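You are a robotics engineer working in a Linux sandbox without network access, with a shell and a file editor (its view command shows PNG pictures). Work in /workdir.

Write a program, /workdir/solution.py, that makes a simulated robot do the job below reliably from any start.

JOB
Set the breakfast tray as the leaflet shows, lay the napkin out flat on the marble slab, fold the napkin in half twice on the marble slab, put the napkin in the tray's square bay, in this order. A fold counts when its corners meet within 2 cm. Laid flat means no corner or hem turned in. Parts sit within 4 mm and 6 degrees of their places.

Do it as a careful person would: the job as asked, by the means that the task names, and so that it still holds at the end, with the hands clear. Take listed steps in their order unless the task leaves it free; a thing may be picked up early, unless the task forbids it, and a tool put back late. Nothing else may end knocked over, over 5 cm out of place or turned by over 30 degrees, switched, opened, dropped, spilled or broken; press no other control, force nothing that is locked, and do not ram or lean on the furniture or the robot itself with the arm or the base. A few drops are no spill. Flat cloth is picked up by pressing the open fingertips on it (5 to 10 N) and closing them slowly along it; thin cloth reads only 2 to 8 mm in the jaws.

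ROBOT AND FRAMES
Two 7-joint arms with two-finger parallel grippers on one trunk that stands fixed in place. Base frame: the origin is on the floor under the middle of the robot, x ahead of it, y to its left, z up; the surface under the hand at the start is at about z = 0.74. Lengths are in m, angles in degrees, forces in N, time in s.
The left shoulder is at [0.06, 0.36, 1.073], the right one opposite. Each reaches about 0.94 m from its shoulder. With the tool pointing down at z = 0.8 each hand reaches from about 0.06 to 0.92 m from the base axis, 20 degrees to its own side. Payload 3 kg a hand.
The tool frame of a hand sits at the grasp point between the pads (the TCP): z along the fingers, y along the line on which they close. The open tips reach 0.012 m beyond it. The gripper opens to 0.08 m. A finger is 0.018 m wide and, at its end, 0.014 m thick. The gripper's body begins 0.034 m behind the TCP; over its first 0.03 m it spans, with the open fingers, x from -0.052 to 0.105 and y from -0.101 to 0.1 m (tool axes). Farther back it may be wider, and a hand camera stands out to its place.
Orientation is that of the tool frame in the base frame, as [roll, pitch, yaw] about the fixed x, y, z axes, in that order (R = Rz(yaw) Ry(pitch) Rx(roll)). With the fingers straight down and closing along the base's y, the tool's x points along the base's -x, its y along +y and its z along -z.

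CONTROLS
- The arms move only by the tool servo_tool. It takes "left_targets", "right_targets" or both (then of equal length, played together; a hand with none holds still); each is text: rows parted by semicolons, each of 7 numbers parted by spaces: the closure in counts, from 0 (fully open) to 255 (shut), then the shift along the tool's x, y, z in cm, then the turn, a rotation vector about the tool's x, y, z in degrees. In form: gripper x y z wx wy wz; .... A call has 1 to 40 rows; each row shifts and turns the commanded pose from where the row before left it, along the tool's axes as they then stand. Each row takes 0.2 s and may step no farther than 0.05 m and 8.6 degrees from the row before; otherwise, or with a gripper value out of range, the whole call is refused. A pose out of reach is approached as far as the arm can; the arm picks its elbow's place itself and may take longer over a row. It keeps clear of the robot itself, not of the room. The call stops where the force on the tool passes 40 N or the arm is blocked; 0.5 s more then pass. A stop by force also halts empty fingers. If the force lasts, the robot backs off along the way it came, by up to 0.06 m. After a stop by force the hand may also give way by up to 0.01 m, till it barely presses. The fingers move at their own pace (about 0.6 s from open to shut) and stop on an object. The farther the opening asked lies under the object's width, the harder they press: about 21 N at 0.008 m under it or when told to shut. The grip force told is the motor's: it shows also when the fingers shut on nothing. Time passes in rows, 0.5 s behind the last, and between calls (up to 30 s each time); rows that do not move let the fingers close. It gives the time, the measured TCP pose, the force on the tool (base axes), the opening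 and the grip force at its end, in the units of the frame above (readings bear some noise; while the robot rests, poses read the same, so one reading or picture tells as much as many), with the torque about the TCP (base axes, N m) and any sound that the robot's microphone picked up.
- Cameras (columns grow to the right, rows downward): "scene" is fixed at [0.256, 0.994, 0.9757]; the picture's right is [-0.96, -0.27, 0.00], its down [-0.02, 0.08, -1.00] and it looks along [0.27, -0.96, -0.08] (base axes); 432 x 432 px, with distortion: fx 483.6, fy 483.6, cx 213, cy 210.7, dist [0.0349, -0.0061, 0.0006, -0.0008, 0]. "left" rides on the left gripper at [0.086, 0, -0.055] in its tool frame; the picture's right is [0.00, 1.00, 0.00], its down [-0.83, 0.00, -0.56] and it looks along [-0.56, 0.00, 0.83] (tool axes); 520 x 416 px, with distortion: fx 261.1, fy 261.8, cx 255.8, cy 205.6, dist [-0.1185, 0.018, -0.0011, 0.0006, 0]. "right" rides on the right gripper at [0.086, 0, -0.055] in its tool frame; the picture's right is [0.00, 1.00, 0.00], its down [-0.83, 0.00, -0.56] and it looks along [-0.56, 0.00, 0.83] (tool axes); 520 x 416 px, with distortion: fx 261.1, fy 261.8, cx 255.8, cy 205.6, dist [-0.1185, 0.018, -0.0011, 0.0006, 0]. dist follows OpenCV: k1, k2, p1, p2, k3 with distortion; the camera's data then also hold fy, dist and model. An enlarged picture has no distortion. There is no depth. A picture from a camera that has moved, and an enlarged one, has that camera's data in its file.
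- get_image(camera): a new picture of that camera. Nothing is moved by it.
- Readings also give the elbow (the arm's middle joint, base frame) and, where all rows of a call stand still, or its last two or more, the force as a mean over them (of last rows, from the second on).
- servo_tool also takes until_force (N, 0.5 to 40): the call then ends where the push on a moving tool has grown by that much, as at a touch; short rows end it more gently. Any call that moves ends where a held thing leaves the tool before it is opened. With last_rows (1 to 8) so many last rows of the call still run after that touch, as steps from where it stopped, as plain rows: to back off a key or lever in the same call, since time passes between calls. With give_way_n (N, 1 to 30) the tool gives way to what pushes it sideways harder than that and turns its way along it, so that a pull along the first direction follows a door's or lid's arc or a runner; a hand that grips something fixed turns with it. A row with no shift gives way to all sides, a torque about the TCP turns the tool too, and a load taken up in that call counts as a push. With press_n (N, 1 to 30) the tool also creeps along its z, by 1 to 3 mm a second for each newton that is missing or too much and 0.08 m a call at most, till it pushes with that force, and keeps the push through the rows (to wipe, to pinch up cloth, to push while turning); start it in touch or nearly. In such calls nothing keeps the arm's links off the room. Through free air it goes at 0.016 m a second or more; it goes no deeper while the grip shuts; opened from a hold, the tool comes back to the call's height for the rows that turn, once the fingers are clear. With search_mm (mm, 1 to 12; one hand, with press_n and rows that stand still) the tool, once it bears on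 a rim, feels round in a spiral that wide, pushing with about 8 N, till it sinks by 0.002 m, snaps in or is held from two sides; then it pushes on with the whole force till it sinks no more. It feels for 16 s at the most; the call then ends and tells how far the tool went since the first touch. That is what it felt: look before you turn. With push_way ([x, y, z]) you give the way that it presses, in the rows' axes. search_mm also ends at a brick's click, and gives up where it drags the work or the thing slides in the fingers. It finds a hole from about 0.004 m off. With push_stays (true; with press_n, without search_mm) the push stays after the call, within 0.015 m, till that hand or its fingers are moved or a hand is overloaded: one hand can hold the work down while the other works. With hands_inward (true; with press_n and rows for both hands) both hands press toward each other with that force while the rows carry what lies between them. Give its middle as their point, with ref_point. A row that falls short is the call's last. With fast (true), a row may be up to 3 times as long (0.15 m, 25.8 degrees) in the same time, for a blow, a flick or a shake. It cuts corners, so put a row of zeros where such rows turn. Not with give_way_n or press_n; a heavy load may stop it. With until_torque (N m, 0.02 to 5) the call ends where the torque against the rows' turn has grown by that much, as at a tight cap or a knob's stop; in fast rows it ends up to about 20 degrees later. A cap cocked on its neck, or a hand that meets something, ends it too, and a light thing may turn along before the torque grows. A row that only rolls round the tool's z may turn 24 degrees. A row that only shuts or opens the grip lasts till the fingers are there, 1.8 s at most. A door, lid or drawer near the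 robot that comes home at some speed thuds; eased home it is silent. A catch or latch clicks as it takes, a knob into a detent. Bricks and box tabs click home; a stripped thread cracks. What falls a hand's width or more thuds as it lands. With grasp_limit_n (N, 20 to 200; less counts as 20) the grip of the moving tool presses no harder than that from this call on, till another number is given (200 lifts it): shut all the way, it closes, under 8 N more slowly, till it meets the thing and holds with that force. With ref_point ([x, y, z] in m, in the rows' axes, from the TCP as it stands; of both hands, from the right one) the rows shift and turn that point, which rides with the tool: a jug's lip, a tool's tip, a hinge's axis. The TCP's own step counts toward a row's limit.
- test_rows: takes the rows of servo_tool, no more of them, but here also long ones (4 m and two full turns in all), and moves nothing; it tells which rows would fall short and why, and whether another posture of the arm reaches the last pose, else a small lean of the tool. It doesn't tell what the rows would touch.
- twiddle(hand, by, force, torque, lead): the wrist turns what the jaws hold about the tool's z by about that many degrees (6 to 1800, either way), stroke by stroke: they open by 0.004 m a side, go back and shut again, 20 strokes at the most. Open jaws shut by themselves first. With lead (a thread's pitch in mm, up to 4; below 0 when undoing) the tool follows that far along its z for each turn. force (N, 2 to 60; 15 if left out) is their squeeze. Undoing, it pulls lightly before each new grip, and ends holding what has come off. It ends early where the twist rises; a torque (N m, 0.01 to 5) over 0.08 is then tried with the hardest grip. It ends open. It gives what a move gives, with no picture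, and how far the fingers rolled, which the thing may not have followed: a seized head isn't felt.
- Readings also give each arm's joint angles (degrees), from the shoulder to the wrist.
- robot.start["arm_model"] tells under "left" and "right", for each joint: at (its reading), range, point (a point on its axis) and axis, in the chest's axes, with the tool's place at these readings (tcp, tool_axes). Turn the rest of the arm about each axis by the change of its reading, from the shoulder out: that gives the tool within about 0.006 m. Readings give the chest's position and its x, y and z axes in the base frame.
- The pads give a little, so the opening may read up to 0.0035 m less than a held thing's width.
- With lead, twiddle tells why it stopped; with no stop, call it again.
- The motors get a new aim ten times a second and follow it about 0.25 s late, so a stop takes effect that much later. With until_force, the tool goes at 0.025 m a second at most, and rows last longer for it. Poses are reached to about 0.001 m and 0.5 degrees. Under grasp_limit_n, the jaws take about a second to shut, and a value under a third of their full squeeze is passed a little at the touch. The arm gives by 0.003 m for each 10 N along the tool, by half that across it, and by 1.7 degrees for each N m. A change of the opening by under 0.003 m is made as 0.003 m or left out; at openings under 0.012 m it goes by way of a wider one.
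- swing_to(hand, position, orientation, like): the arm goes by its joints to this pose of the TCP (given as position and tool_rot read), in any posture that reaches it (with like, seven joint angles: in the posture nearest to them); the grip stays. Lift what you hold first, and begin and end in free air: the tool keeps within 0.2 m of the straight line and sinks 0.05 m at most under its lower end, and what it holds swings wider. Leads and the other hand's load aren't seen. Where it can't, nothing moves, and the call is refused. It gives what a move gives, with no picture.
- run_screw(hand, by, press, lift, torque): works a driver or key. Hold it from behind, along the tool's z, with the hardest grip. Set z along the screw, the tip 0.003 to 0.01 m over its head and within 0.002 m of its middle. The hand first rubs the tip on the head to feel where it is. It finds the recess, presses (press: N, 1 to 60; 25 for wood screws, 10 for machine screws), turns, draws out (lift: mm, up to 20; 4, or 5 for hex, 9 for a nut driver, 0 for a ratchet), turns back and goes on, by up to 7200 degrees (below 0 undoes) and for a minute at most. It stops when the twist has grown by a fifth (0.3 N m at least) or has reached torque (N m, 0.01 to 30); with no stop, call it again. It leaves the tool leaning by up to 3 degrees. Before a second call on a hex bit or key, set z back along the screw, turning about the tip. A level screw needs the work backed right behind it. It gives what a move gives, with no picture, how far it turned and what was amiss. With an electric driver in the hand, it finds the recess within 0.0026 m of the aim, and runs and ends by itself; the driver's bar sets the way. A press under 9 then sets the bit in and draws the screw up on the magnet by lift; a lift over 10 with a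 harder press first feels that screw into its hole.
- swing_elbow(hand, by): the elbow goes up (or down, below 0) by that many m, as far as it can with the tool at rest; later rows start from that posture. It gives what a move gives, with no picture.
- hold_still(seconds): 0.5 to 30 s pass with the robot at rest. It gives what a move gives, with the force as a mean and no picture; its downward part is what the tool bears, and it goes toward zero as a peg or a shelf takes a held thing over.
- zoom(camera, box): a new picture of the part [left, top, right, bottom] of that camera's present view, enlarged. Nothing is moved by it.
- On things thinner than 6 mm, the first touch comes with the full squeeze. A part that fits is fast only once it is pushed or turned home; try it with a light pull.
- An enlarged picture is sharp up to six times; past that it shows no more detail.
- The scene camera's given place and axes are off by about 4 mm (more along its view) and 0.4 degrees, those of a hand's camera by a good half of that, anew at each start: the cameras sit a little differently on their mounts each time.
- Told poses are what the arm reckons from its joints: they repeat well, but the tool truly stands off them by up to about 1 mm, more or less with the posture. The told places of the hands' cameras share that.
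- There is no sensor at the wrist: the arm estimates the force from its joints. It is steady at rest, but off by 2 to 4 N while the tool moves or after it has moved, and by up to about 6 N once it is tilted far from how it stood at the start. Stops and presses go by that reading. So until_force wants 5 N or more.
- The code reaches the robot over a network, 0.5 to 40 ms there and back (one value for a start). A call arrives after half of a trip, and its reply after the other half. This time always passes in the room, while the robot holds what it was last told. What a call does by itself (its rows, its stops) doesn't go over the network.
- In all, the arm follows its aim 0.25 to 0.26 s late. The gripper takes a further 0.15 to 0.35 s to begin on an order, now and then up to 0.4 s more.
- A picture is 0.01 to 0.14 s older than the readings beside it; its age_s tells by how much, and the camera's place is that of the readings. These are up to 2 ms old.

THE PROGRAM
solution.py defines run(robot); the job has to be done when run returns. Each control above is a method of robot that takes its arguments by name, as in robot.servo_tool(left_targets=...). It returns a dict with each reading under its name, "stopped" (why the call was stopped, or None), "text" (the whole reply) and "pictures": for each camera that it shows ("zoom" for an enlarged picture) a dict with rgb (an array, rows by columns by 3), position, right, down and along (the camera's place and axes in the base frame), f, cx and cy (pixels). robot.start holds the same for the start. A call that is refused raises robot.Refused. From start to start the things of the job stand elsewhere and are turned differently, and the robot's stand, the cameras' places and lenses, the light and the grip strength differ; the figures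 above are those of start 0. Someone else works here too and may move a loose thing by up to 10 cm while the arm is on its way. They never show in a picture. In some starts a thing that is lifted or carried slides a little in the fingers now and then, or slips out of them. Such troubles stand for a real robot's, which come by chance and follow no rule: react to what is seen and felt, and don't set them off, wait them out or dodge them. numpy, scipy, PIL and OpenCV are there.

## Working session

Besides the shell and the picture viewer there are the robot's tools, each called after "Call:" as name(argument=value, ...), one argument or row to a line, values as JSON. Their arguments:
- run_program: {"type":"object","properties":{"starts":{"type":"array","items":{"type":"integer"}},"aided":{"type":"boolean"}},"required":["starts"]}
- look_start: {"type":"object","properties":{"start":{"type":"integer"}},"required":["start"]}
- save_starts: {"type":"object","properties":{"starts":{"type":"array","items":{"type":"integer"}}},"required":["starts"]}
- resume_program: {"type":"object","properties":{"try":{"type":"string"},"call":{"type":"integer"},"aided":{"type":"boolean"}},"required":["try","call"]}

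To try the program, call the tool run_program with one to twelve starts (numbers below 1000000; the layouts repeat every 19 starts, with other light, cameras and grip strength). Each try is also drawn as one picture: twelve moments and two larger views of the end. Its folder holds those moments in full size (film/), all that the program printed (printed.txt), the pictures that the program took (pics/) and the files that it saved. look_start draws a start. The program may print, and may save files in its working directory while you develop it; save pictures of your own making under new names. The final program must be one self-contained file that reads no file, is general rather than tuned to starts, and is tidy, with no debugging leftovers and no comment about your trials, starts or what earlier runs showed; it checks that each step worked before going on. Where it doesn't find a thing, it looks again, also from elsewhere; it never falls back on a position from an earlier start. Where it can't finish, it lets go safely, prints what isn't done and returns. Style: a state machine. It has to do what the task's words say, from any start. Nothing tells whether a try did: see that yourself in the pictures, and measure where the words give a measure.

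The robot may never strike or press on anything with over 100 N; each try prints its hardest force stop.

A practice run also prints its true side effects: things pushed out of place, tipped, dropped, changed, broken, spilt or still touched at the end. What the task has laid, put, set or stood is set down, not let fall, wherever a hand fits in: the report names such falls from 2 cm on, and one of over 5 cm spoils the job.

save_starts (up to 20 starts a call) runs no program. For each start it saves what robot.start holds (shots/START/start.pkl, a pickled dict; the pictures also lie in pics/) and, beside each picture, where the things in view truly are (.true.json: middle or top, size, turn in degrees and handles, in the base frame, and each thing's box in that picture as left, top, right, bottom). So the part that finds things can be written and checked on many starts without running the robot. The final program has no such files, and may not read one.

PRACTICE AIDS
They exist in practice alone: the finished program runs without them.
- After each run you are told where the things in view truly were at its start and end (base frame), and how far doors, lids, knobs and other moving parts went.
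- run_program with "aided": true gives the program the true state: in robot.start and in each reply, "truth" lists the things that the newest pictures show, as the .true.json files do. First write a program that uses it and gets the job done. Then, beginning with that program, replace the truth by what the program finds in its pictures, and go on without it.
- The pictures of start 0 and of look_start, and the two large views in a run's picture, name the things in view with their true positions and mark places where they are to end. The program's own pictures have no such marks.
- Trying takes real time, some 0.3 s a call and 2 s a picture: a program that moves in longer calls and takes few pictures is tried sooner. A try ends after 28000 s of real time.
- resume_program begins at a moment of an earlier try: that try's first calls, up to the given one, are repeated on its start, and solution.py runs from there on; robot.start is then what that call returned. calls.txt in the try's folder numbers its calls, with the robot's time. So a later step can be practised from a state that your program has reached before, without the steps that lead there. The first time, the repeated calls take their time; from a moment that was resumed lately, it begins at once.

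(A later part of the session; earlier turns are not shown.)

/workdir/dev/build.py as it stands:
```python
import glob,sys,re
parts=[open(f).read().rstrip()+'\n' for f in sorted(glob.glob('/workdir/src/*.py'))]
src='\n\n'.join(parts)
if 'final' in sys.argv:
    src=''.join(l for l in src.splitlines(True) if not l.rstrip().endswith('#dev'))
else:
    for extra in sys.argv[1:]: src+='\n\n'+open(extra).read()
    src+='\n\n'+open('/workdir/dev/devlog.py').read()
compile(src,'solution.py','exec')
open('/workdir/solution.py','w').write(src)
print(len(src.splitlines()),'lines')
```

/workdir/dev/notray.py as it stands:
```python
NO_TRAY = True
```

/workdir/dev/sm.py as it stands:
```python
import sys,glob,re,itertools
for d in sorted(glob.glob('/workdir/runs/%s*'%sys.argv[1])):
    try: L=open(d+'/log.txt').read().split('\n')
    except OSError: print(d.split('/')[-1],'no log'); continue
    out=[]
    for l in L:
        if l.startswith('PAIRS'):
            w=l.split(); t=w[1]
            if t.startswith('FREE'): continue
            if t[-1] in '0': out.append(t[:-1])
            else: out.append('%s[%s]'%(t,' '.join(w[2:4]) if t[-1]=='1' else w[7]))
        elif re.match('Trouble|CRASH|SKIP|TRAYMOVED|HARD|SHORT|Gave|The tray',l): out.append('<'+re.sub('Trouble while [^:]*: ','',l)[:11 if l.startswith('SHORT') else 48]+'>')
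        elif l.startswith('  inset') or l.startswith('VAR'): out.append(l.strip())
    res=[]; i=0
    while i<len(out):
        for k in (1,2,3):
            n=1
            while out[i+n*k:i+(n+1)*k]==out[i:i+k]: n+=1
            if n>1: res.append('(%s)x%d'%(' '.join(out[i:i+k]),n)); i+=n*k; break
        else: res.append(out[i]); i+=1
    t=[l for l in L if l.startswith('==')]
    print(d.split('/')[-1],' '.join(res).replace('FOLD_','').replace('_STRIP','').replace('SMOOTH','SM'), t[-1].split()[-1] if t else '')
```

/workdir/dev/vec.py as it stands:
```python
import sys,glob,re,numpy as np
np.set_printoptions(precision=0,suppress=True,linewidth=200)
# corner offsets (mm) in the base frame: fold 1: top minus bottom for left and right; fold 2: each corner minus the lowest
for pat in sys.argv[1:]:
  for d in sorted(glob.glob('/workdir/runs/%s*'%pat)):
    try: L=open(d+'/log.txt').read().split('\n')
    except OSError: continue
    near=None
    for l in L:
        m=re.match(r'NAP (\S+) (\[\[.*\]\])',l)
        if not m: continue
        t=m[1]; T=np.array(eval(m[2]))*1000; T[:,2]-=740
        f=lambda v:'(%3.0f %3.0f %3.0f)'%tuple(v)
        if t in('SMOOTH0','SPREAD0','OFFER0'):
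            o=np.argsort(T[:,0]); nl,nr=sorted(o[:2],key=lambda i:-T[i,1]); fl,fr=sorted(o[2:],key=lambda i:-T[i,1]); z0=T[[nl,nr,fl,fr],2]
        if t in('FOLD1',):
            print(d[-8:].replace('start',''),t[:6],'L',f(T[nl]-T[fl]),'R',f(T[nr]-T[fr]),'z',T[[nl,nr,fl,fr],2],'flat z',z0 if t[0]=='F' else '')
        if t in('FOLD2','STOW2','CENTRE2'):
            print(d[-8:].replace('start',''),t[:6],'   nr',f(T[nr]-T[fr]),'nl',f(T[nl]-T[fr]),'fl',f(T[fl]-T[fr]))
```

```bash
cd /workdir && sed -n 312,348p src/70_napkin.py && python3 dev/build.py dev/notray.py && python3 dev/lint.py
```

```text
            self.slide(*(ahead(frame, FOLDED_SIZE[self.folds][0] / 2) for frame in (end.frame, goal)))
        else:
            self.drag(ahead(end.frame, 0.055), ahead(goal, 0.055), max(end.width / 2 - 0.035, 0.065))
        self.end = end._replace(frame=goal)

    def scoop(self, hands):
        """Gets a finger of each hand under the overhanging end, lifts that on it and shuts the jaws on it."""
        arms, depth = self.arms, 0.028 - 0.003 * (self.folds or 0)
        places = self.end_places(0.015 if len(hands) == 2 else self.end.width / 2)
        leaning = side_by_side(self.place(0, self.line), 0, (places["left"] - places["right"])[1] / 2, SCOOP_LEAN)

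        def with_tip_at(out, z, opening=OPEN):
            """The poses that have the lower fingertip that far out from the table's edge and that far over it."""
            poses = {}
            for hand in hands:
                _, across, along = axes(leaning[hand]).T
                tip = lift(self.room.on_slab(TABLE_EDGE - out, places[hand][1]), TABLE + z)
                poses[hand] = np.append(tip + SIDE[hand] * opening / 2 * across - TIP * along, leaning[hand][3:])
            return poses

        for hand in hands:
            ready = self.place(max(-0.17, READY_X - self.room.slab[0]), self.line)
            arms.swing(hand, side_by_side(ready, READY_Z, 0.16, SCOOP_LEAN)[hand], -120)
            arms.set_opening(hand, OPEN)
        under = [with_tip_at(*place) for place in ((0.019, -depth), (0.007, -depth), (0.007, -0.004), (0.002, 0.007))]
        stopped = arms.move_both(paths(with_tip_at(0.042, 0.02)), step=0.03) or arms.move_both(paths(*under), step=0.006, settle=1)
        print("  joints", *[arms.reading[hand + "_joint angles"] for hand in hands], stopped)  #dev
        snap(arms.robot, "under")  #dev
        if stopped or arms.move_fingers(with_tip_at(0.002, 0.007, 0), 0, 18):
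            raise Trouble("the fingers did not get under the napkin")
        intool(self, "shut")  #dev
        [fingers(self, hand, "shut") for hand in hands]  #dev
        if not all(self.holds(hand) for hand in hands):
            raise Trouble("the napkin's end was not caught")

    def lift_end(self, x, z):
        """Lifts the noted end by both sides to that place and draws it taut. Gives its line and half of the span."""
2291 lines
undefined {'VARIANTS'}
unused {'__init__', '_N'}
attrs set()
```

Call:
run_program(
  starts=[190,191,192,193,194,195,196,197,198,200,201,205],
  aided=true,
)

```text
start 190: the program ran to its end; ended at 681 s after 464 calls; force stops 0; side effects: none; picture: runs/053_start190/film.png
truly, at the start (base frame, m): blue coffee beaker middle [0.46, 0.215, 0.773], turned 96.0 degrees; small honey pot middle [0.704, 0.304, 0.766], turned 170.0 degrees; yellow egg cup middle [0.799, 0.211, 0.763], turned -121.0 degrees; boiled egg middle [0.585, 0.213, 0.767], turned -59.0 degrees; salt shaker middle [0.571, 0.343, 0.769], turned -16.0 degrees; pepper shaker middle [0.379, 0.354, 0.769], turned -150.0 degrees; green butter pot middle [0.323, 0.207, 0.754], turned -157.0 degrees; napkin middle [0.409, -0.063, 0.755], its own corners [[0.443, -0.031, 0.741], [0.498, -0.092, 0.759], [0.437, -0.183, 0.741], [0.303, 0.031, 0.743]], 33% lying open; marble slab top [0.495, -0.06, 0.74], turned 90.0 degrees; tray's square bay top [0.421, -0.406, 0.747], turned -90.0 degrees; wooden egg rest middle [0.46, 0.32, 0.749], turned -90.0 degrees; breakfast leaflet middle [0.738, -0.061, 0.873], turned -94.0 degrees; red feeder roof middle [0.525, 0.5, 0.78], turned 0.0 degrees; fat ball middle [0.355, 0.45, 0.781], turned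 -90.0 degrees; breakfast tray middle [0.488, -0.406, 0.756], turned -90.0 degrees; fat ball middle [0.355, 0.53, 0.781], turned -90.0 degrees
truly, at the end (base frame, m): blue coffee beaker middle [0.46, 0.216, 0.773], turned 96.0 degrees; small honey pot middle [0.704, 0.304, 0.766], turned 170.0 degrees; yellow egg cup middle [0.799, 0.211, 0.763], turned -121.0 degrees; boiled egg middle [0.566, 0.258, 0.76], turned 138.0 degrees; salt shaker middle [0.571, 0.343, 0.769], turned -16.0 degrees; pepper shaker middle [0.379, 0.354, 0.769], turned -150.0 degrees; green butter pot middle [0.323, 0.207, 0.754], turned -157.0 degrees; napkin middle [0.412, -0.02, 0.741], its own corners [[0.534, -0.161, 0.741], [0.251, -0.177, 0.733], [0.263, 0.138, 0.728], [0.564, 0.132, 0.746]], 95% lying open; marble slab top [0.495, -0.06, 0.74], turned 90.0 degrees; tray's square bay top [0.421, -0.406, 0.747], turned -90.0 degrees; fat ball middle [0.355, 0.53, 0.781], turned -90.0 degrees; fat ball middle [0.355, 0.61, 0.781], turned -90.0 degrees; level float middle [0.44, -0.605, 0.785], turned -90.0 degrees; slotted plant pot middle [0.355, -0.61, 0.771], turned -90.0 degrees; fat ball middle [0.355, 0.45, 0.781], turned -90.0 degrees; red feeder roof middle [0.525, 0.5, 0.78], turned 0.0 degrees

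start 191: the program ran to its end; ended at 675 s after 384 calls; force stops 0; side effects: none; picture: runs/053_start191/film.png
truly, at the start (base frame, m): blue coffee beaker middle [0.672, 0.2, 0.773], turned -5.0 degrees; small honey pot middle [0.672, 0.307, 0.766], turned 75.0 degrees; yellow egg cup middle [0.588, 0.185, 0.763], turned -89.0 degrees; boiled egg middle [0.45, 0.362, 0.767], turned 161.0 degrees; salt shaker middle [0.512, 0.217, 0.769], turned 134.0 degrees; pepper shaker middle [0.744, 0.307, 0.769], turned 138.0 degrees; green butter pot middle [0.451, 0.226, 0.754], turned -135.0 degrees; napkin middle [0.537, -0.094, 0.753], its own corners [[0.565, -0.07, 0.74], [0.629, -0.139, 0.75], [0.541, -0.24, 0.741], [0.404, -0.033, 0.742]], 35% lying open; marble slab top [0.595, -0.06, 0.74], turned 90.0 degrees; tray's square bay top [0.521, -0.406, 0.747], turned -90.0 degrees; wooden egg rest middle [0.56, 0.32, 0.749], turned -90.0 degrees; breakfast tray middle [0.588, -0.406, 0.756], turned -90.0 degrees; fat ball middle [0.455, 0.45, 0.781], turned -90.0 degrees; breakfast leaflet middle [0.821, -0.058, 0.873], turned -88.0 degrees; red feeder roof middle [0.625, 0.5, 0.78], turned 0.0 degrees; fat ball middle [0.455, 0.53, 0.781], turned -90.0 degrees
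truly, at the end (base frame, m): blue coffee beaker middle [0.708, 0.243, 0.773], turned -7.0 degrees; small honey pot middle [0.672, 0.307, 0.766], turned 75.0 degrees; yellow egg cup middle [0.588, 0.185, 0.763], turned -89.0 degrees; boiled egg middle [0.45, 0.362, 0.767], turned 161.0 degrees; salt shaker middle [0.512, 0.217, 0.769], turned 134.0 degrees; pepper shaker middle [0.744, 0.307, 0.769], turned 138.0 degrees; green butter pot middle [0.451, 0.226, 0.754], turned -135.0 degrees; napkin middle [0.52, -0.415, 0.75], its own corners [[0.442, -0.33, 0.754], [0.445, -0.343, 0.751], [0.444, -0.346, 0.751], [0.438, -0.337, 0.753]], 25% lying open; marble slab top [0.595, -0.06, 0.74], turned 90.0 degrees; tray's square bay top [0.521, -0.406, 0.747], turned -90.0 degrees; fat ball middle [0.455, 0.53, 0.781], turned -90.0 degrees; fat ball middle [0.455, 0.61, 0.781], turned -90.0 degrees; fat ball middle [0.455, 0.45, 0.781], turned -90.0 degrees; short roof peg middle [0.45, 0.697, 0.767], turned -90.0 degrees; short roof peg middle [0.495, 0.697, 0.767], turned -90.0 degrees; breakfast tray middle [0.588, -0.406, 0.756], turned -90.0 degrees

start 192: the program ran to its end; ended at 552 s after 323 calls; force stops 0; side effects: none; picture: runs/053_start192/film.png
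truly, at the start (base frame, m): blue coffee beaker middle [0.672, 0.186, 0.773], turned 3.0 degrees; small honey pot middle [0.627, 0.346, 0.766], turned 31.0 degrees; yellow egg cup middle [0.807, 0.224, 0.763], turned 154.0 degrees; boiled egg middle [0.515, 0.178, 0.767], turned 150.0 degrees; salt shaker middle [0.61, 0.202, 0.769], turned -177.0 degrees; pepper shaker middle [0.435, 0.189, 0.769], turned -88.0 degrees; green butter pot middle [0.377, 0.278, 0.754], turned 22.0 degrees; napkin middle [0.513, -0.109, 0.757], its own corners [[0.552, -0.064, 0.741], [0.596, -0.12, 0.759], [0.563, -0.176, 0.749], [0.392, -0.033, 0.741]], 31% lying open; marble slab top [0.545, -0.06, 0.74], turned 90.0 degrees; tray's square bay top [0.471, -0.406, 0.747], turned -90.0 degrees; breakfast tray middle [0.538, -0.406, 0.756], turned -90.0 degrees; wooden egg rest middle [0.51, 0.32, 0.749], turned -90.0 degrees; fat ball middle [0.405, 0.45, 0.781], turned -90.0 degrees; breakfast leaflet middle [0.826, -0.055, 0.873], turned -89.0 degrees; red feeder roof middle [0.575, 0.5, 0.78], turned 0.0 degrees; fat ball middle [0.405, 0.53, 0.781], turned -90.0 degrees
truly, at the end (base frame, m): blue coffee beaker middle [0.711, 0.213, 0.773], turned 10.0 degrees; small honey pot middle [0.627, 0.346, 0.766], turned 31.0 degrees; yellow egg cup middle [0.807, 0.224, 0.763], turned 154.0 degrees; boiled egg middle [0.515, 0.178, 0.767], turned 150.0 degrees; salt shaker middle [0.61, 0.202, 0.769], turned -177.0 degrees; pepper shaker middle [0.435, 0.189, 0.769], turned -88.0 degrees; green butter pot middle [0.377, 0.278, 0.754], turned 22.0 degrees; napkin middle [0.473, -0.424, 0.75], its own corners [[0.391, -0.341, 0.748], [0.533, -0.446, 0.759], [0.384, -0.355, 0.748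], [0.383, -0.35, 0.75]], 25% lying open; marble slab top [0.545, -0.06, 0.74], turned 90.0 degrees; tray's square bay top [0.471, -0.406, 0.747], turned -90.0 degrees; red feeder roof middle [0.575, 0.5, 0.78], turned 0.0 degrees; breakfast tray middle [0.538, -0.406, 0.756], turned -90.0 degrees; feeder floor middle [0.585, 0.775, 0.776], turned -90.0 degrees; joinery board middle [0.53, 0.775, 0.759], turned -90.0 degrees; wooden egg rest middle [0.51, 0.32, 0.749], turned -90.0 degrees; level float middle [0.49, -0.605, 0.785], turned -90.0 degrees

start 193: the program ran to its end; ended at 746 s after 406 calls; force stops 0; side effects: none; picture: runs/053_start193/film.png
truly, at the start (base frame, m): blue coffee beaker middle [0.788, 0.339, 0.773], turned 45.0 degrees; small honey pot middle [0.689, 0.232, 0.766], turned 94.0 degrees; yellow egg cup middle [0.587, 0.296, 0.763], turned -83.0 degrees; boiled egg middle [0.428, 0.276, 0.767], turned 45.0 degrees; salt shaker middle [0.414, 0.415, 0.769], turned 1.0 degrees; pepper shaker middle [0.497, 0.419, 0.769], turned -18.0 degrees; green butter pot middle [0.529, 0.227, 0.754], turned 25.0 degrees; napkin middle [0.565, 0.051, 0.757], its own corners [[0.599, 0.079, 0.74], [0.652, 0.034, 0.771], [0.554, -0.026, 0.741], [0.473, 0.147, 0.742]], 33% lying open; marble slab top [0.595, -0.01, 0.74], turned 90.0 degrees; tray's square bay top [0.521, -0.356, 0.747], turned -90.0 degrees; wooden egg rest middle [0.56, 0.37, 0.749], turned -90.0 degrees; fat ball middle [0.455, 0.5, 0.781], turned -90.0 degrees; breakfast tray middle [0.588, -0.356, 0.756], turned -90.0 degrees; red feeder roof middle [0.625, 0.55, 0.78], turned 0.0 degrees; fat ball middle [0.455, 0.58, 0.781], turned -90.0 degrees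; breakfast leaflet middle [0.854, -0.005, 0.873], turned -91.0 degrees
truly, at the end (base frame, m): blue coffee beaker middle [0.788, 0.339, 0.773], turned 45.0 degrees; small honey pot middle [0.721, 0.306, 0.766], turned 120.0 degrees; yellow egg cup middle [0.587, 0.296, 0.763], turned -83.0 degrees; boiled egg middle [0.428, 0.276, 0.767], turned 45.0 degrees; salt shaker middle [0.414, 0.415, 0.769], turned 1.0 degrees; pepper shaker middle [0.497, 0.419, 0.769], turned -18.0 degrees; green butter pot middle [0.529, 0.227, 0.754], turned 25.0 degrees; napkin middle [0.515, -0.358, 0.75], its own corners [[0.442, -0.27, 0.748], [0.43, -0.293, 0.751], [0.43, -0.301, 0.749], [0.446, -0.272, 0.749]], 28% lying open; marble slab top [0.595, -0.01, 0.74], turned 90.0 degrees; tray's square bay top [0.521, -0.356, 0.747], turned -90.0 degrees; fat ball middle [0.455, 0.58, 0.781], turned -90.0 degrees; fat ball middle [0.455, 0.5, 0.781], turned -90.0 degrees; fat ball middle [0.455, 0.66, 0.781], turned -90.0 degrees; breakfast tray middle [0.588, -0.356, 0.756], turned -90.0 degrees; red feeder roof middle [0.625, 0.55, 0.78], turned 0.0 degrees; wooden egg rest middle [0.56, 0.37, 0.749], turned -90.0 degrees

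start 194: the program ran to its end; ended at 459 s after 272 calls; force stops 0; side effects: none; picture: runs/053_start194/film.png
truly, at the start (base frame, m): blue coffee beaker middle [0.742, 0.414, 0.773], turned -73.0 degrees; small honey pot middle [0.644, 0.435, 0.766], turned 94.0 degrees; yellow egg cup middle [0.421, 0.345, 0.763], turned 30.0 degrees; boiled egg middle [0.739, 0.501, 0.767], turned 53.0 degrees; salt shaker middle [0.387, 0.495, 0.769], turned -3.0 degrees; pepper shaker middle [0.602, 0.37, 0.769], turned 33.0 degrees; green butter pot middle [0.365, 0.44, 0.754], turned 70.0 degrees; napkin middle [0.522, 0.062, 0.757], its own corners [[0.542, 0.096, 0.741], [0.621, 0.05, 0.767], [0.554, -0.043, 0.741], [0.385, 0.116, 0.741]], 37% lying open; marble slab top [0.545, 0.09, 0.74], turned 90.0 degrees; tray's square bay top [0.471, -0.256, 0.747], turned -90.0 degrees; breakfast leaflet middle [0.787, 0.093, 0.873], turned -92.0 degrees; wooden egg rest middle [0.51, 0.47, 0.749], turned -90.0 degrees; breakfast tray middle [0.538, -0.256, 0.756], turned -90.0 degrees; fat ball middle [0.405, 0.6, 0.781], turned -90.0 degrees; red feeder roof middle [0.575, 0.65, 0.78], turned 0.0 degrees; fat ball middle [0.405, 0.68, 0.781], turned -90.0 degrees
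truly, at the end (base frame, m): blue coffee beaker middle [0.742, 0.414, 0.773], turned -73.0 degrees; yellow egg cup middle [0.421, 0.345, 0.763], turned 30.0 degrees; boiled egg middle [0.739, 0.501, 0.767], turned 53.0 degrees; salt shaker middle [0.387, 0.495, 0.769], turned -3.0 degrees; pepper shaker middle [0.602, 0.37, 0.769], turned 33.0 degrees; green butter pot middle [0.365, 0.44, 0.754], turned 70.0 degrees; napkin middle [0.467, -0.262, 0.75], its own corners [[0.393, -0.186, 0.75], [0.384, -0.18, 0.749], [0.391, -0.184, 0.748], [0.394, -0.192, 0.751]], 26% lying open; marble slab top [0.545, 0.09, 0.74], turned 90.0 degrees; tray's square bay top [0.471, -0.256, 0.747], turned -90.0 degrees; fat ball middle [0.405, 0.6, 0.781], turned -90.0 degrees; fat ball middle [0.405, 0.68, 0.781], turned -90.0 degrees; red feeder roof middle [0.575, 0.65, 0.78], turned 0.0 degrees; wooden egg rest middle [0.51, 0.47, 0.749], turned -90.0 degrees; fat ball middle [0.405, 0.76, 0.781], turned -90.0 degrees; breakfast tray middle [0.538, -0.256, 0.756], turned -90.0 degrees; level float middle [0.49, -0.455, 0.785], turned -90.0 degrees

start 195: the program ran to its end; ended at 523 s after 298 calls; force stops 0; side effects: none; picture: runs/053_start195/film.png
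truly, at the start (base frame, m): blue coffee beaker middle [0.81, 0.248, 0.773], turned 38.0 degrees; small honey pot middle [0.751, 0.333, 0.766], turned -120.0 degrees; yellow egg cup middle [0.634, 0.227, 0.763], turned -93.0 degrees; boiled egg middle [0.71, 0.234, 0.767], turned -140.0 degrees; salt shaker middle [0.544, 0.224, 0.769], turned 178.0 degrees; pepper shaker middle [0.489, 0.233, 0.769], turned -145.0 degrees; green butter pot middle [0.444, 0.177, 0.754], turned 81.0 degrees; napkin middle [0.638, -0.044, 0.756], its own corners [[0.654, -0.016, 0.741], [0.733, -0.039, 0.743], [0.705, -0.144, 0.742], [0.497, 0.008, 0.741]], 34% lying open; marble slab top [0.645, -0.06, 0.74], turned 90.0 degrees; tray's square bay top [0.571, -0.406, 0.747], turned -90.0 degrees; wooden egg rest middle [0.61, 0.32, 0.749], turned -90.0 degrees; fat ball middle [0.505, 0.45, 0.781], turned -90.0 degrees; breakfast tray middle [0.638, -0.406, 0.756], turned -90.0 degrees; red feeder roof middle [0.675, 0.5, 0.78], turned 0.0 degrees; fat ball middle [0.505, 0.53, 0.781], turned -90.0 degrees; slotted plant pot middle [0.505, -0.61, 0.771], turned -90.0 degrees
truly, at the end (base frame, m): blue coffee beaker middle [0.81, 0.248, 0.773], turned 38.0 degrees; small honey pot middle [0.751, 0.333, 0.766], turned -120.0 degrees; yellow egg cup middle [0.634, 0.227, 0.763], turned -93.0 degrees; boiled egg middle [0.71, 0.234, 0.767], turned -140.0 degrees; salt shaker middle [0.544, 0.224, 0.769], turned 178.0 degrees; pepper shaker middle [0.489, 0.233, 0.769], turned -145.0 degrees; green butter pot middle [0.444, 0.177, 0.754], turned 81.0 degrees; napkin middle [0.565, -0.42, 0.75], its own corners [[0.492, -0.347, 0.75], [0.477, -0.344, 0.75], [0.479, -0.344,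 0.749], [0.491, -0.352, 0.751]], 27% lying open; marble slab top [0.645, -0.06, 0.74], turned 90.0 degrees; tray's square bay top [0.571, -0.406, 0.747], turned -90.0 degrees; fat ball middle [0.505, 0.53, 0.781], turned -90.0 degrees; fat ball middle [0.505, 0.61, 0.781], turned -90.0 degrees; fat ball middle [0.505, 0.45, 0.781], turned -90.0 degrees; short roof peg middle [0.5, 0.697, 0.767], turned -90.0 degrees; short roof peg middle [0.545, 0.697, 0.767], turned -90.0 degrees; breakfast tray middle [0.638, -0.406, 0.756], turned -90.0 degrees

start 196: the program ran to its end; ended at 436 s after 256 calls; force stops 0; side effects: none; picture: runs/053_start196/film.png
truly, at the start (base frame, m): blue coffee beaker middle [0.737, 0.303, 0.773], turned 148.0 degrees; small honey pot middle [0.827, 0.339, 0.766], turned 22.0 degrees; yellow egg cup middle [0.624, 0.276, 0.763], turned 163.0 degrees; boiled egg middle [0.533, 0.246, 0.767], turned 13.0 degrees; salt shaker middle [0.69, 0.405, 0.769], turned -18.0 degrees; pepper shaker middle [0.488, 0.315, 0.769], turned 83.0 degrees; green butter pot middle [0.478, 0.37, 0.754], turned 176.0 degrees; napkin middle [0.621, -0.013, 0.755], its own corners [[0.653, 0.0, 0.741], [0.675, -0.08, 0.741], [0.563, -0.176, 0.741], [0.544, 0.111, 0.741]], 40% lying open; marble slab top [0.645, -0.01, 0.74], turned 90.0 degrees; tray's square bay top [0.571, -0.356, 0.747], turned -90.0 degrees; fat ball middle [0.505, 0.66, 0.781], turned -90.0 degrees; fat ball middle [0.505, 0.58, 0.781], turned -90.0 degrees; short roof peg middle [0.5, 0.747, 0.767], turned -90.0 degrees; short roof peg middle [0.545, 0.747, 0.767], turned -90.0 degrees; fat ball middle [0.505, 0.5, 0.781], turned -90.0 degrees; breakfast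 tray middle [0.638, -0.356, 0.756], turned -90.0 degrees
truly, at the end (base frame, m): blue coffee beaker middle [0.737, 0.303, 0.773], turned 147.0 degrees; small honey pot middle [0.827, 0.339, 0.766], turned 22.0 degrees; yellow egg cup middle [0.624, 0.276, 0.763], turned 163.0 degrees; boiled egg middle [0.533, 0.246, 0.767], turned 13.0 degrees; salt shaker middle [0.69, 0.405, 0.769], turned -18.0 degrees; pepper shaker middle [0.488, 0.315, 0.769], turned 83.0 degrees; green butter pot middle [0.478, 0.37, 0.754], turned 176.0 degrees; napkin middle [0.565, -0.359, 0.75], its own corners [[0.489, -0.275, 0.748], [0.485, -0.288, 0.751], [0.489, -0.287, 0.75], [0.49, -0.277, 0.749]], 26% lying open; marble slab top [0.645, -0.01, 0.74], turned 90.0 degrees; tray's square bay top [0.571, -0.356, 0.747], turned -90.0 degrees; breakfast tray middle [0.638, -0.356, 0.756], turned -90.0 degrees; red feeder roof middle [0.675, 0.55, 0.78], turned 0.0 degrees; level float middle [0.59, -0.555, 0.785], turned -90.0 degrees; wooden egg rest middle [0.61, 0.37, 0.749], turned -90.0 degrees; cork stopper middle [0.665, -0.553, 0.765], turned -90.0 degrees; clear sight tube middle [0.735, -0.555, 0.774], turned -90.0 degrees

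start 197: the program ran to its end; ended at 425 s after 251 calls; force stops 0; side effects: none; picture: runs/053_start197/film.png
truly, at the start (base frame, m): blue coffee beaker middle [0.793, 0.245, 0.773], turned 3.0 degrees; small honey pot middle [0.454, 0.31, 0.766], turned 166.0 degrees; yellow egg cup middle [0.704, 0.204, 0.763], turned 140.0 degrees; boiled egg middle [0.671, 0.292, 0.767], turned -22.0 degrees; salt shaker middle [0.493, 0.371, 0.769], turned 16.0 degrees; pepper shaker middle [0.427, 0.217, 0.769], turned 45.0 degrees; green butter pot middle [0.591, 0.216, 0.754], turned 87.0 degrees; napkin middle [0.581, -0.077, 0.755], its own corners [[0.612, -0.044, 0.741], [0.671, -0.105, 0.741], [0.61, -0.187, 0.744], [0.451, 0.006, 0.741]], 36% lying open; marble slab top [0.595, -0.06, 0.74], turned 90.0 degrees; tray's square bay top [0.521, -0.406, 0.747], turned -90.0 degrees; breakfast tray middle [0.588, -0.406, 0.756], turned -90.0 degrees; wooden egg rest middle [0.56, 0.32, 0.749], turned -90.0 degrees; clear sight tube middle [0.685, -0.605, 0.774], turned -90.0 degrees; cork stopper middle [0.615, -0.603, 0.765], turned -90.0 degrees; breakfast leaflet middle [0.887, -0.06, 0.873], turned -90.0 degrees; level float middle [0.54, -0.605, 0.785], turned -90.0 degrees
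truly, at the end (base frame, m): blue coffee beaker middle [0.793, 0.245, 0.773], turned 3.0 degrees; small honey pot middle [0.454, 0.31, 0.766], turned 166.0 degrees; yellow egg cup middle [0.704, 0.204, 0.763], turned 140.0 degrees; boiled egg middle [0.671, 0.292, 0.767], turned -22.0 degrees; salt shaker middle [0.493, 0.371, 0.769], turned 16.0 degrees; pepper shaker middle [0.427, 0.217, 0.769], turned 45.0 degrees; green butter pot middle [0.591, 0.216, 0.754], turned 87.0 degrees; napkin middle [0.52, -0.418, 0.75], its own corners [[0.445, -0.347, 0.75], [0.44, -0.336, 0.749], [0.441, -0.335, 0.748], [0.448, -0.35, 0.752]], 26% lying open; marble slab top [0.595, -0.06, 0.74], turned 90.0 degrees; tray's square bay top [0.521, -0.406, 0.747], turned -90.0 degrees; fat ball middle [0.455, 0.53, 0.781], turned -90.0 degrees; fat ball middle [0.455, 0.61, 0.781], turned -90.0 degrees; fat ball middle [0.455, 0.45, 0.781], turned -90.0 degrees; breakfast tray middle [0.588, -0.406, 0.756], turned -90.0 degrees; red feeder roof middle [0.625, 0.5, 0.78], turned 0.0 degrees; level float middle [0.54, -0.605, 0.785], turned -90.0 degrees

start 198: the program ran to its end; ended at 385 s after 224 calls; force stops 0; side effects: none; picture: runs/053_start198/film.png
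truly, at the start (base frame, m): blue coffee beaker middle [0.757, 0.23, 0.773], turned 67.0 degrees; small honey pot middle [0.475, 0.257, 0.766], turned -92.0 degrees; yellow egg cup middle [0.727, 0.346, 0.763], turned -162.0 degrees; boiled egg middle [0.647, 0.236, 0.767], turned 109.0 degrees; salt shaker middle [0.576, 0.249, 0.769], turned 47.0 degrees; pepper shaker middle [0.534, 0.413, 0.769], turned -35.0 degrees; green butter pot middle [0.467, 0.365, 0.754], turned -56.0 degrees; napkin middle [0.64, -0.015, 0.755], its own corners [[0.679, 0.011, 0.741], [0.732, -0.07, 0.762], [0.636, -0.119, 0.741], [0.548, 0.088, 0.741]], 36% lying open; marble slab top [0.645, -0.01, 0.74], turned 90.0 degrees; tray's square bay top [0.571, -0.356, 0.747], turned -90.0 degrees; breakfast tray middle [0.638, -0.356, 0.756], turned -90.0 degrees; wooden egg rest middle [0.61, 0.37, 0.749], turned -90.0 degrees; fat ball middle [0.505, 0.5, 0.781], turned -90.0 degrees; red feeder roof middle [0.675, 0.55, 0.78], turned 0.0 degrees; fat ball middle [0.505, 0.58, 0.781], turned -90.0 degrees; level float middle [0.59, -0.555, 0.785], turned -90.0 degrees
truly, at the end (base frame, m): blue coffee beaker middle [0.79, 0.229, 0.773], turned 68.0 degrees; small honey pot middle [0.475, 0.257, 0.766], turned -92.0 degrees; yellow egg cup middle [0.727, 0.346, 0.763], turned -162.0 degrees; boiled egg middle [0.647, 0.236, 0.767], turned 109.0 degrees; salt shaker middle [0.576, 0.249, 0.769], turned 47.0 degrees; pepper shaker middle [0.534, 0.413, 0.769], turned -35.0 degrees; green butter pot middle [0.467, 0.365, 0.754], turned -56.0 degrees; napkin middle [0.564, -0.368, 0.75], its own corners [[0.485, -0.29, 0.753], [0.481, -0.297, 0.75], [0.492, -0.288, 0.75], [0.479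, -0.309, 0.748]], 26% lying open; marble slab top [0.645, -0.01, 0.74], turned 90.0 degrees; tray's square bay top [0.571, -0.356, 0.747], turned -90.0 degrees; fat ball middle [0.505, 0.58, 0.781], turned -90.0 degrees; fat ball middle [0.505, 0.5, 0.781], turned -90.0 degrees; fat ball middle [0.505, 0.66, 0.781], turned -90.0 degrees; breakfast tray middle [0.638, -0.356, 0.756], turned -90.0 degrees; short roof peg middle [0.5, 0.747, 0.767], turned -90.0 degrees; short roof peg middle [0.545, 0.747, 0.767], turned -90.0 degrees

start 200: the program ran to its end; ended at 458 s after 274 calls; force stops 0; side effects: none; picture: runs/053_start200/film.png
truly, at the start (base frame, m): blue coffee beaker middle [0.683, 0.288, 0.773], turned -123.0 degrees; small honey pot middle [0.837, 0.403, 0.766], turned -150.0 degrees; yellow egg cup middle [0.565, 0.287, 0.763], turned -112.0 degrees; boiled egg middle [0.578, 0.421, 0.772], turned -108.0 degrees; salt shaker middle [0.663, 0.413, 0.769], turned 47.0 degrees; pepper shaker middle [0.763, 0.352, 0.769], turned 172.0 degrees; green butter pot middle [0.411, 0.303, 0.754], turned -161.0 degrees; napkin middle [0.606, 0.014, 0.755], its own corners [[0.626, 0.041, 0.741], [0.688, -0.016, 0.741], [0.604, -0.111, 0.741], [0.472, 0.086, 0.741]], 37% lying open; marble slab top [0.595, 0.04, 0.74], turned 90.0 degrees; tray's square bay top [0.521, -0.306, 0.747], turned -90.0 degrees; breakfast tray middle [0.588, -0.306, 0.756], turned -90.0 degrees; wooden egg rest middle [0.578, 0.421, 0.749], turned -108.0 degrees; fat ball middle [0.455, 0.55, 0.781], turned -90.0 degrees; level float middle [0.54, -0.505, 0.785], turned -90.0 degrees; slotted plant pot middle [0.455, -0.51, 0.771], turned -90.0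 degrees; cork stopper middle [0.615, -0.503, 0.765], turned -90.0 degrees
truly, at the end (base frame, m): blue coffee beaker middle [0.712, 0.303, 0.773], turned -120.0 degrees; small honey pot middle [0.837, 0.403, 0.766], turned -150.0 degrees; yellow egg cup middle [0.565, 0.287, 0.763], turned -112.0 degrees; boiled egg middle [0.578, 0.421, 0.772], turned -108.0 degrees; salt shaker middle [0.663, 0.413, 0.769], turned 47.0 degrees; pepper shaker middle [0.763, 0.352, 0.769], turned 172.0 degrees; green butter pot middle [0.411, 0.303, 0.754], turned -161.0 degrees; napkin middle [0.512, -0.305, 0.75], its own corners [[0.439, -0.223, 0.754], [0.432, -0.231, 0.754], [0.438, -0.228, 0.748], [0.44, -0.247, 0.752]], 27% lying open; marble slab top [0.595, 0.04, 0.74], turned 90.0 degrees; tray's square bay top [0.521, -0.306, 0.747], turned -90.0 degrees; fat ball middle [0.455, 0.55, 0.781], turned -90.0 degrees; fat ball middle [0.455, 0.63, 0.781], turned -90.0 degrees; breakfast tray middle [0.588, -0.306, 0.756], turned -90.0 degrees; red feeder roof middle [0.625, 0.6, 0.78], turned 0.0 degrees; wooden egg rest middle [0.578, 0.421, 0.749], turned -108.0 degrees; level float middle [0.54, -0.505, 0.785], turned -90.0 degrees

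start 201: the program ran to its end; ended at 901 s after 497 calls; force stops 0; side effects: none; picture: runs/053_start201/film.png
truly, at the start (base frame, m): blue coffee beaker middle [0.659, 0.195, 0.773], turned -113.0 degrees; small honey pot middle [0.793, 0.238, 0.766], turned 173.0 degrees; yellow egg cup middle [0.545, 0.133, 0.763], turned 20.0 degrees; boiled egg middle [0.455, 0.139, 0.767], turned -95.0 degrees; salt shaker middle [0.344, 0.288, 0.769], turned -51.0 degrees; pepper shaker middle [0.437, 0.24, 0.769], turned -164.0 degrees; green butter pot middle [0.372, 0.205, 0.754], turned -31.0 degrees; napkin middle [0.489, -0.18, 0.757], its own corners [[0.507, -0.141, 0.741], [0.588, -0.185, 0.768], [0.512, -0.279, 0.741], [0.342, -0.117, 0.741]], 36% lying open; marble slab top [0.545, -0.11, 0.74], turned 90.0 degrees; tray's square bay top [0.471, -0.456, 0.747], turned -90.0 degrees; breakfast tray middle [0.538, -0.456, 0.756], turned -90.0 degrees; wooden egg rest middle [0.51, 0.27, 0.749], turned -90.0 degrees; red feeder roof middle [0.575, 0.45, 0.78], turned 0.0 degrees; fat ball middle [0.405, 0.4, 0.781], turned -90.0 degrees; breakfast leaflet middle [0.834, -0.031, 0.873], turned -91.0 degrees; fat ball middle [0.405, 0.48, 0.781], turned -90.0 degrees
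truly, at the end (base frame, m): blue coffee beaker middle [0.659, 0.22, 0.773], turned -114.0 degrees; small honey pot middle [0.793, 0.238, 0.766], turned 173.0 degrees; yellow egg cup middle [0.545, 0.133, 0.763], turned 20.0 degrees; boiled egg middle [0.455, 0.139, 0.767], turned -95.0 degrees; salt shaker middle [0.344, 0.288, 0.769], turned -51.0 degrees; pepper shaker middle [0.437, 0.24, 0.769], turned -164.0 degrees; green butter pot middle [0.372, 0.205, 0.754], turned -31.0 degrees; napkin middle [0.47, -0.464, 0.751], its own corners [[0.408, -0.385, 0.753], [0.39, -0.395, 0.751], [0.393, -0.379, 0.762], [0.388, -0.397, 0.76]], 26% lying open; marble slab top [0.545, -0.11, 0.74], turned 90.0 degrees; tray's square bay top [0.471, -0.456, 0.747], turned -90.0 degrees; breakfast tray middle [0.538, -0.456, 0.756], turned -90.0 degrees; level float middle [0.49, -0.655, 0.785], turned -90.0 degrees; slotted plant pot middle [0.405, -0.66, 0.771], turned -90.0 degrees; cork stopper middle [0.565, -0.653, 0.765], turned -90.0 degrees; clear sight tube middle [0.635, -0.655, 0.774], turned -90.0 degrees; fat ball middle [0.405, 0.56, 0.781], turned -90.0 degrees

start 205: the program ran to its end; ended at 483 s after 286 calls; force stops 0; side effects: none; picture: runs/053_start205/film.png
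truly, at the start (base frame, m): blue coffee beaker middle [0.661, 0.289, 0.773], turned -142.0 degrees; small honey pot middle [0.759, 0.391, 0.766], turned 10.0 degrees; yellow egg cup middle [0.574, 0.337, 0.763], turned -82.0 degrees; boiled egg middle [0.626, 0.428, 0.767], turned 114.0 degrees; salt shaker middle [0.39, 0.299, 0.769], turned 5.0 degrees; pepper shaker middle [0.396, 0.397, 0.769], turned -24.0 degrees; green butter pot middle [0.471, 0.315, 0.754], turned -175.0 degrees; napkin middle [0.533, 0.043, 0.756], its own corners [[0.548, 0.079, 0.741], [0.623, 0.043, 0.746], [0.57, -0.077, 0.741], [0.401, 0.103, 0.742]], 35% lying open; marble slab top [0.545, 0.04, 0.74], turned 90.0 degrees; tray's square bay top [0.471, -0.306, 0.747], turned -90.0 degrees; breakfast leaflet middle [0.821, 0.035, 0.873], turned -88.0 degrees; breakfast tray middle [0.538, -0.306, 0.756], turned -90.0 degrees; wooden egg rest middle [0.51, 0.42, 0.749], turned -90.0 degrees; fat ball middle [0.405, 0.55, 0.781], turned -90.0 degrees; red feeder roof middle [0.575, 0.6, 0.78], turned 0.0 degrees; clear sight tube middle [0.635, -0.505, 0.774], turned -90.0 degrees
truly, at the end (base frame, m): blue coffee beaker middle [0.694, 0.33, 0.773], turned -141.0 degrees; small honey pot middle [0.759, 0.391, 0.766], turned 10.0 degrees; yellow egg cup middle [0.574, 0.337, 0.763], turned -82.0 degrees; boiled egg middle [0.626, 0.428, 0.767], turned 114.0 degrees; salt shaker middle [0.39, 0.299, 0.769], turned 5.0 degrees; pepper shaker middle [0.396, 0.397, 0.769], turned -24.0 degrees; green butter pot middle [0.471, 0.315, 0.754], turned -175.0 degrees; napkin middle [0.475, -0.321, 0.75], its own corners [[0.393, -0.234, 0.75], [0.39, -0.237, 0.749], [0.393, -0.24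, 0.748], [0.539, -0.354, 0.754]], 25% lying open; marble slab top [0.545, 0.04, 0.74], turned 90.0 degrees; tray's square bay top [0.471, -0.306, 0.747], turned -90.0 degrees; fat ball middle [0.405, 0.55, 0.781], turned -90.0 degrees; fat ball middle [0.405, 0.63, 0.781], turned -90.0 degrees; red feeder roof middle [0.575, 0.6, 0.78], turned 0.0 degrees; breakfast tray middle [0.538, -0.306, 0.756], turned -90.0 degrees; wooden egg rest middle [0.51, 0.42, 0.749], turned -90.0 degrees; level float middle [0.49, -0.505, 0.785], turned -90.0 degrees
```

```bash
cd /workdir && python3 dev/sm.py 053 | cut -c1-400; python3 dev/vec.py 053 | cut -c1-250
```

```text
053_start190 (SPREAD)x2 OFFER (<SHORT right> <the fingers did not get under the napkin.>)x12 <Gave up hanging the napkin out from a hem. Not d> 662.7
053_start191 <SHORT left > SPREAD SM OFFER HANG_OUT MIDDLE SM SPREAD SM OFFER FOLD1[3/3 13/12] OFFER1[4/3 12/11] OFFER1[4/4 11/11] FOLD2[9/7] OFFER2[10/8] stow[10/8] stow[9/7] stow[10/9] stow[8/6] STOW2[8/6] CENTRE2[16/16] <The tray is set, and the napkin lies folded in i> 675.4
053_start192 <SHORT left > <the left hand was stopped on its way (fell short> <SHORT left > (SPREAD)x2 SM OFFER FOLD1[10/10 22/20] OFFER1[9/9 23/20] OFFER1[9/9 21/20] FOLD2[192/192] OFFER2[193/193] OFFER2[194/193] stow[184/184] stow[181/175] stow[185/178] stow[185/184] STOW2[188/188] CENTRE2[178/178] <The tray is set, and the napkin lies folded in i> 551.8
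053_start193 (SPREAD)x6 SM OFFER FOLD1[12/12 15/12] OFFER1[11/11 13/10] FOLD2[24/24] OFFER2[24/23] stow[22/21] stow[22/22] stow[21/21] stow[19/18] STOW2[17/17] CENTRE2[33/33] <The tray is set, and the napkin lies folded in i> 746.0
053_start194 SPREAD SM (OFFER)x2 FOLD1[10/10 12/10] OFFER1[10/9 11/10] OFFER1[9/9 9/8] FOLD2[12/12] OFFER2[12/12] (stow[23/23])x2 stow[23/21] stow[23/23] STOW2[24/24] CENTRE2[16/16] <The tray is set, and the napkin lies folded in i> 458.9
053_start195 SPREAD <the napkin was not carried (stopped in row 33 (r> SM MIDDLE OFFER FOLD1[4/4 7/1] OFFER1[3/3 4/4] OFFER1[3/1 4/3] FOLD2[12/11] OFFER2[11/11] stow[17/17] (stow[16/16])x2 stow[17/17] STOW2[16/16] <The tray is set, and the napkin lies folded in i> 523.4
053_start196 <SHORT left > SPREAD SM OFFER FOLD1[5/4 5/5] OFFER1[4/4 7/6] OFFER1[4/3 5/5] FOLD2[9/9] OFFER2[10/10] stow[9/8] stow[10/10] stow[8/7] stow[8/8] STOW2[8/8] CENTRE2[14/14] <The tray is set, and the napkin lies folded in i> 436.4
053_start197 SPREAD SM OFFER FOLD1[3/1 6/6] OFFER1[3/2 7/6] OFFER1[3/2 6/5] FOLD2[8/7] OFFER2[9/8] (stow[15/14])x3 stow[15/15] STOW2[17/17] <The tray is set, and the napkin lies folded in i> 424.6
053_start198 <SHORT left > <the napkin was not carried (fell short).> <SHORT left > SM OFFER FOLD1[15/15 17/16] OFFER1[14/14 18/17] FOLD2[20/20] OFFER2[20/20] stow[23/23] stow[22/22] stow[23/23] stow[25/25] STOW2[25/25] <The tray is set, and the napkin lies folded in i> 384.5
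053_start200 <SHORT left > <the napkin was not carried (fell short).> <SHORT left > SM OFFER FOLD1[13/7 24/23] OFFER1[12/7 23/23] OFFER1[12/7 24/23] FOLD2[27/27] OFFER2[28/27] (stow[33/33])x2 stow[32/32] stow[34/34] STOW2[34/34] CENTRE2[24/24] <The tray is set, and the napkin lies folded in i> 457.9
053_start201 (SPREAD)x2 SM OFFER HANG_OUT SM SPREAD SM OFFER FOLD1[24/23 25/25] OFFER1[25/24 26/23] OFFER1[25/25 27/24] OFFER1[26/25 26/25] OFFER1[26/25 27/27] OFFER1[26/25 28/27] FOLD2[29/28] OFFER2[29/28] (stow[24/24])x2 stow[24/23] stow[23/23] STOW2[23/23] CENTRE2[24/23] <Gave up: time> 891.4
053_start205 <SHORT left > SPREAD OFFER HANG_OUT MIDDLE SM OFFER FOLD1[6/6 20/18] OFFER1[7/7 19/17] FOLD2[200/200] OFFER2[201/201] stow[178/175] stow[172/159] stow[178/163] stow[179/176] STOW2[201/200] CENTRE2[190/189] <The tray is set, and the napkin lies folded in i> 482.8
191 FOLD1 L ( 11  -5   6) R (  2   2   2) z [ 7. 10.  1.  8.] flat z [-14. -10.  11.   9.]
191 FOLD2    nr ( -1   1   0) nl (  4   6   6) fl (  4   1   7)
191 STOW2    nr ( -1  -3   0) nl ( -6   1   5) fl ( -4   0   5)
191 CENTRE    nr ( -1  -3   0) nl ( -7   6   2) fl ( -3  13   3)
192 FOLD1 L ( 20  -1  10) R (  0 -10   1) z [14.  2.  4.  1.] flat z [-5. -8.  6.  1.]
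192 FOLD2    nr (  9   2   1) nl ( 14  -5   0) fl (-90 -162  14)
192 STOW2    nr ( -2   4   2) nl (  5  10   1) fl (148 -109  12)
192 CENTRE    nr ( -1   5   2) nl (  7  14   0) fl (149 -91  11)
193 FOLD1 L ( 11  -4  -1) R ( -2 -12   9) z [10. 16. 11.  7.] flat z [ 13. -14.  17.   5.]
193 FOLD2    nr ( 11   0   2) nl ( 19 -10   3) fl ( 18 -16   4)
193 STOW2    nr ( -1   7   2) nl (  9  13   1) fl ( 13  11   2)
193 CENTRE    nr (  0   8   2) nl ( 12  31  -1) fl ( 16  29   0)
194 FOLD1 L (  9   4   6) R (  8  -6   0) z [13.  1.  7.  1.] flat z [-12.  -8.  15.  15.]
194 FOLD2    nr (  2   8   1) nl (  7   2   1) fl ( -3  -3   3)
194 STOW2    nr ( -8   1   1) nl (  2  -5   2) fl (  5 -19   3)
194 CENTRE    nr ( -7   4   1) nl (  2  -2   2) fl (  3  -8   3)
195 FOLD1 L (  0   1   7) R (  3  -2   2) z [13.  8.  6.  6.] flat z [-10. -10.   8.  13.]
195 FOLD2    nr (  0   3   2) nl (  3  -8   1) fl ( -2  -8   5)
195 STOW2    nr ( -2   0   1) nl ( 13  -3   1) fl ( 12  -8   2)
196 FOLD1 L (  4   2   3) R (  5   1   2) z [ 9. 13.  6. 11.] flat z [-7. -8.  9. 13.]
196 FOLD2    nr ( -2   5   1) nl (  5  -1   1) fl (  0  -2   1)
196 STOW2    nr ( -5  -4   0) nl (  1   1   1) fl (  1  -3   1)
196 CENTRE    nr ( -4  -1   1) nl (  0  12  -2) fl (  1  10  -1)
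197 FOLD1 L (  6  -2   1) R (  0  -1   3) z [7. 4. 6. 1.] flat z [-3. -9. 11.  5.]
197 FOLD2    nr (  1   0   1) nl (  2  -2   2) fl (  0  -7   4)
197 STOW2    nr ( -1  -1   1) nl (  4 -12   2) fl (  7 -15   4)
198 FOLD1 L ( -6  15  -5) R ( 13   7   2) z [3. 8. 8. 6.] flat z [-4. -9.  9.  9.]
198 FOLD2    nr ( -8  11   0) nl (  0   6   6) fl (-15  13  -1)
198 STOW2    nr (-11  -9   0) nl ( -7  -2   3) fl (-13 -21  -2)
200 FOLD1 L ( 18  15  -2) R (  7  -1  11) z [ 1. 12.  3.  1.] flat z [-4. -7.  9.  2.]
200 FOLD2    nr ( -2   7  10) nl (  9   1  10) fl (-13 -14   5)
200 STOW2    nr ( -6  -3   7) nl (  1   5   7) fl (  9 -28   3)
200 CENTRE    nr ( -6  -3   6) nl (  1   5   6) fl (  2 -19   4)
201 FOLD1 L ( 19 -13   5) R (-20 -15   5) z [12. 13.  7.  8.] flat z [-14. -12.  10.  12.]
201 FOLD2    nr ( 15  -2  12) nl ( -4   4  11) fl ( 11 -20   6)
201 STOW2    nr (  1  15  12) nl ( -4  -7   9) fl ( 16   1   3)
201 CENTRE    nr (  3  16  11) nl ( -2  -2   9) fl ( 18  10   2)
205 FOLD1 L ( 11  14   8) R (  6  -1   1) z [11.  2.  3.  1.] flat z [-9. -7.  7.  1.]
205 FOLD2    nr (  0   4   1) nl (  2   1   2) fl (-123 -154  10)
205 STOW2    nr ( -4   1   1) nl ( -1   3   2) fl (146 -132   7)
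205 CENTRE    nr ( -3   3   1) nl (  0   6   2) fl (146 -114   6)
```

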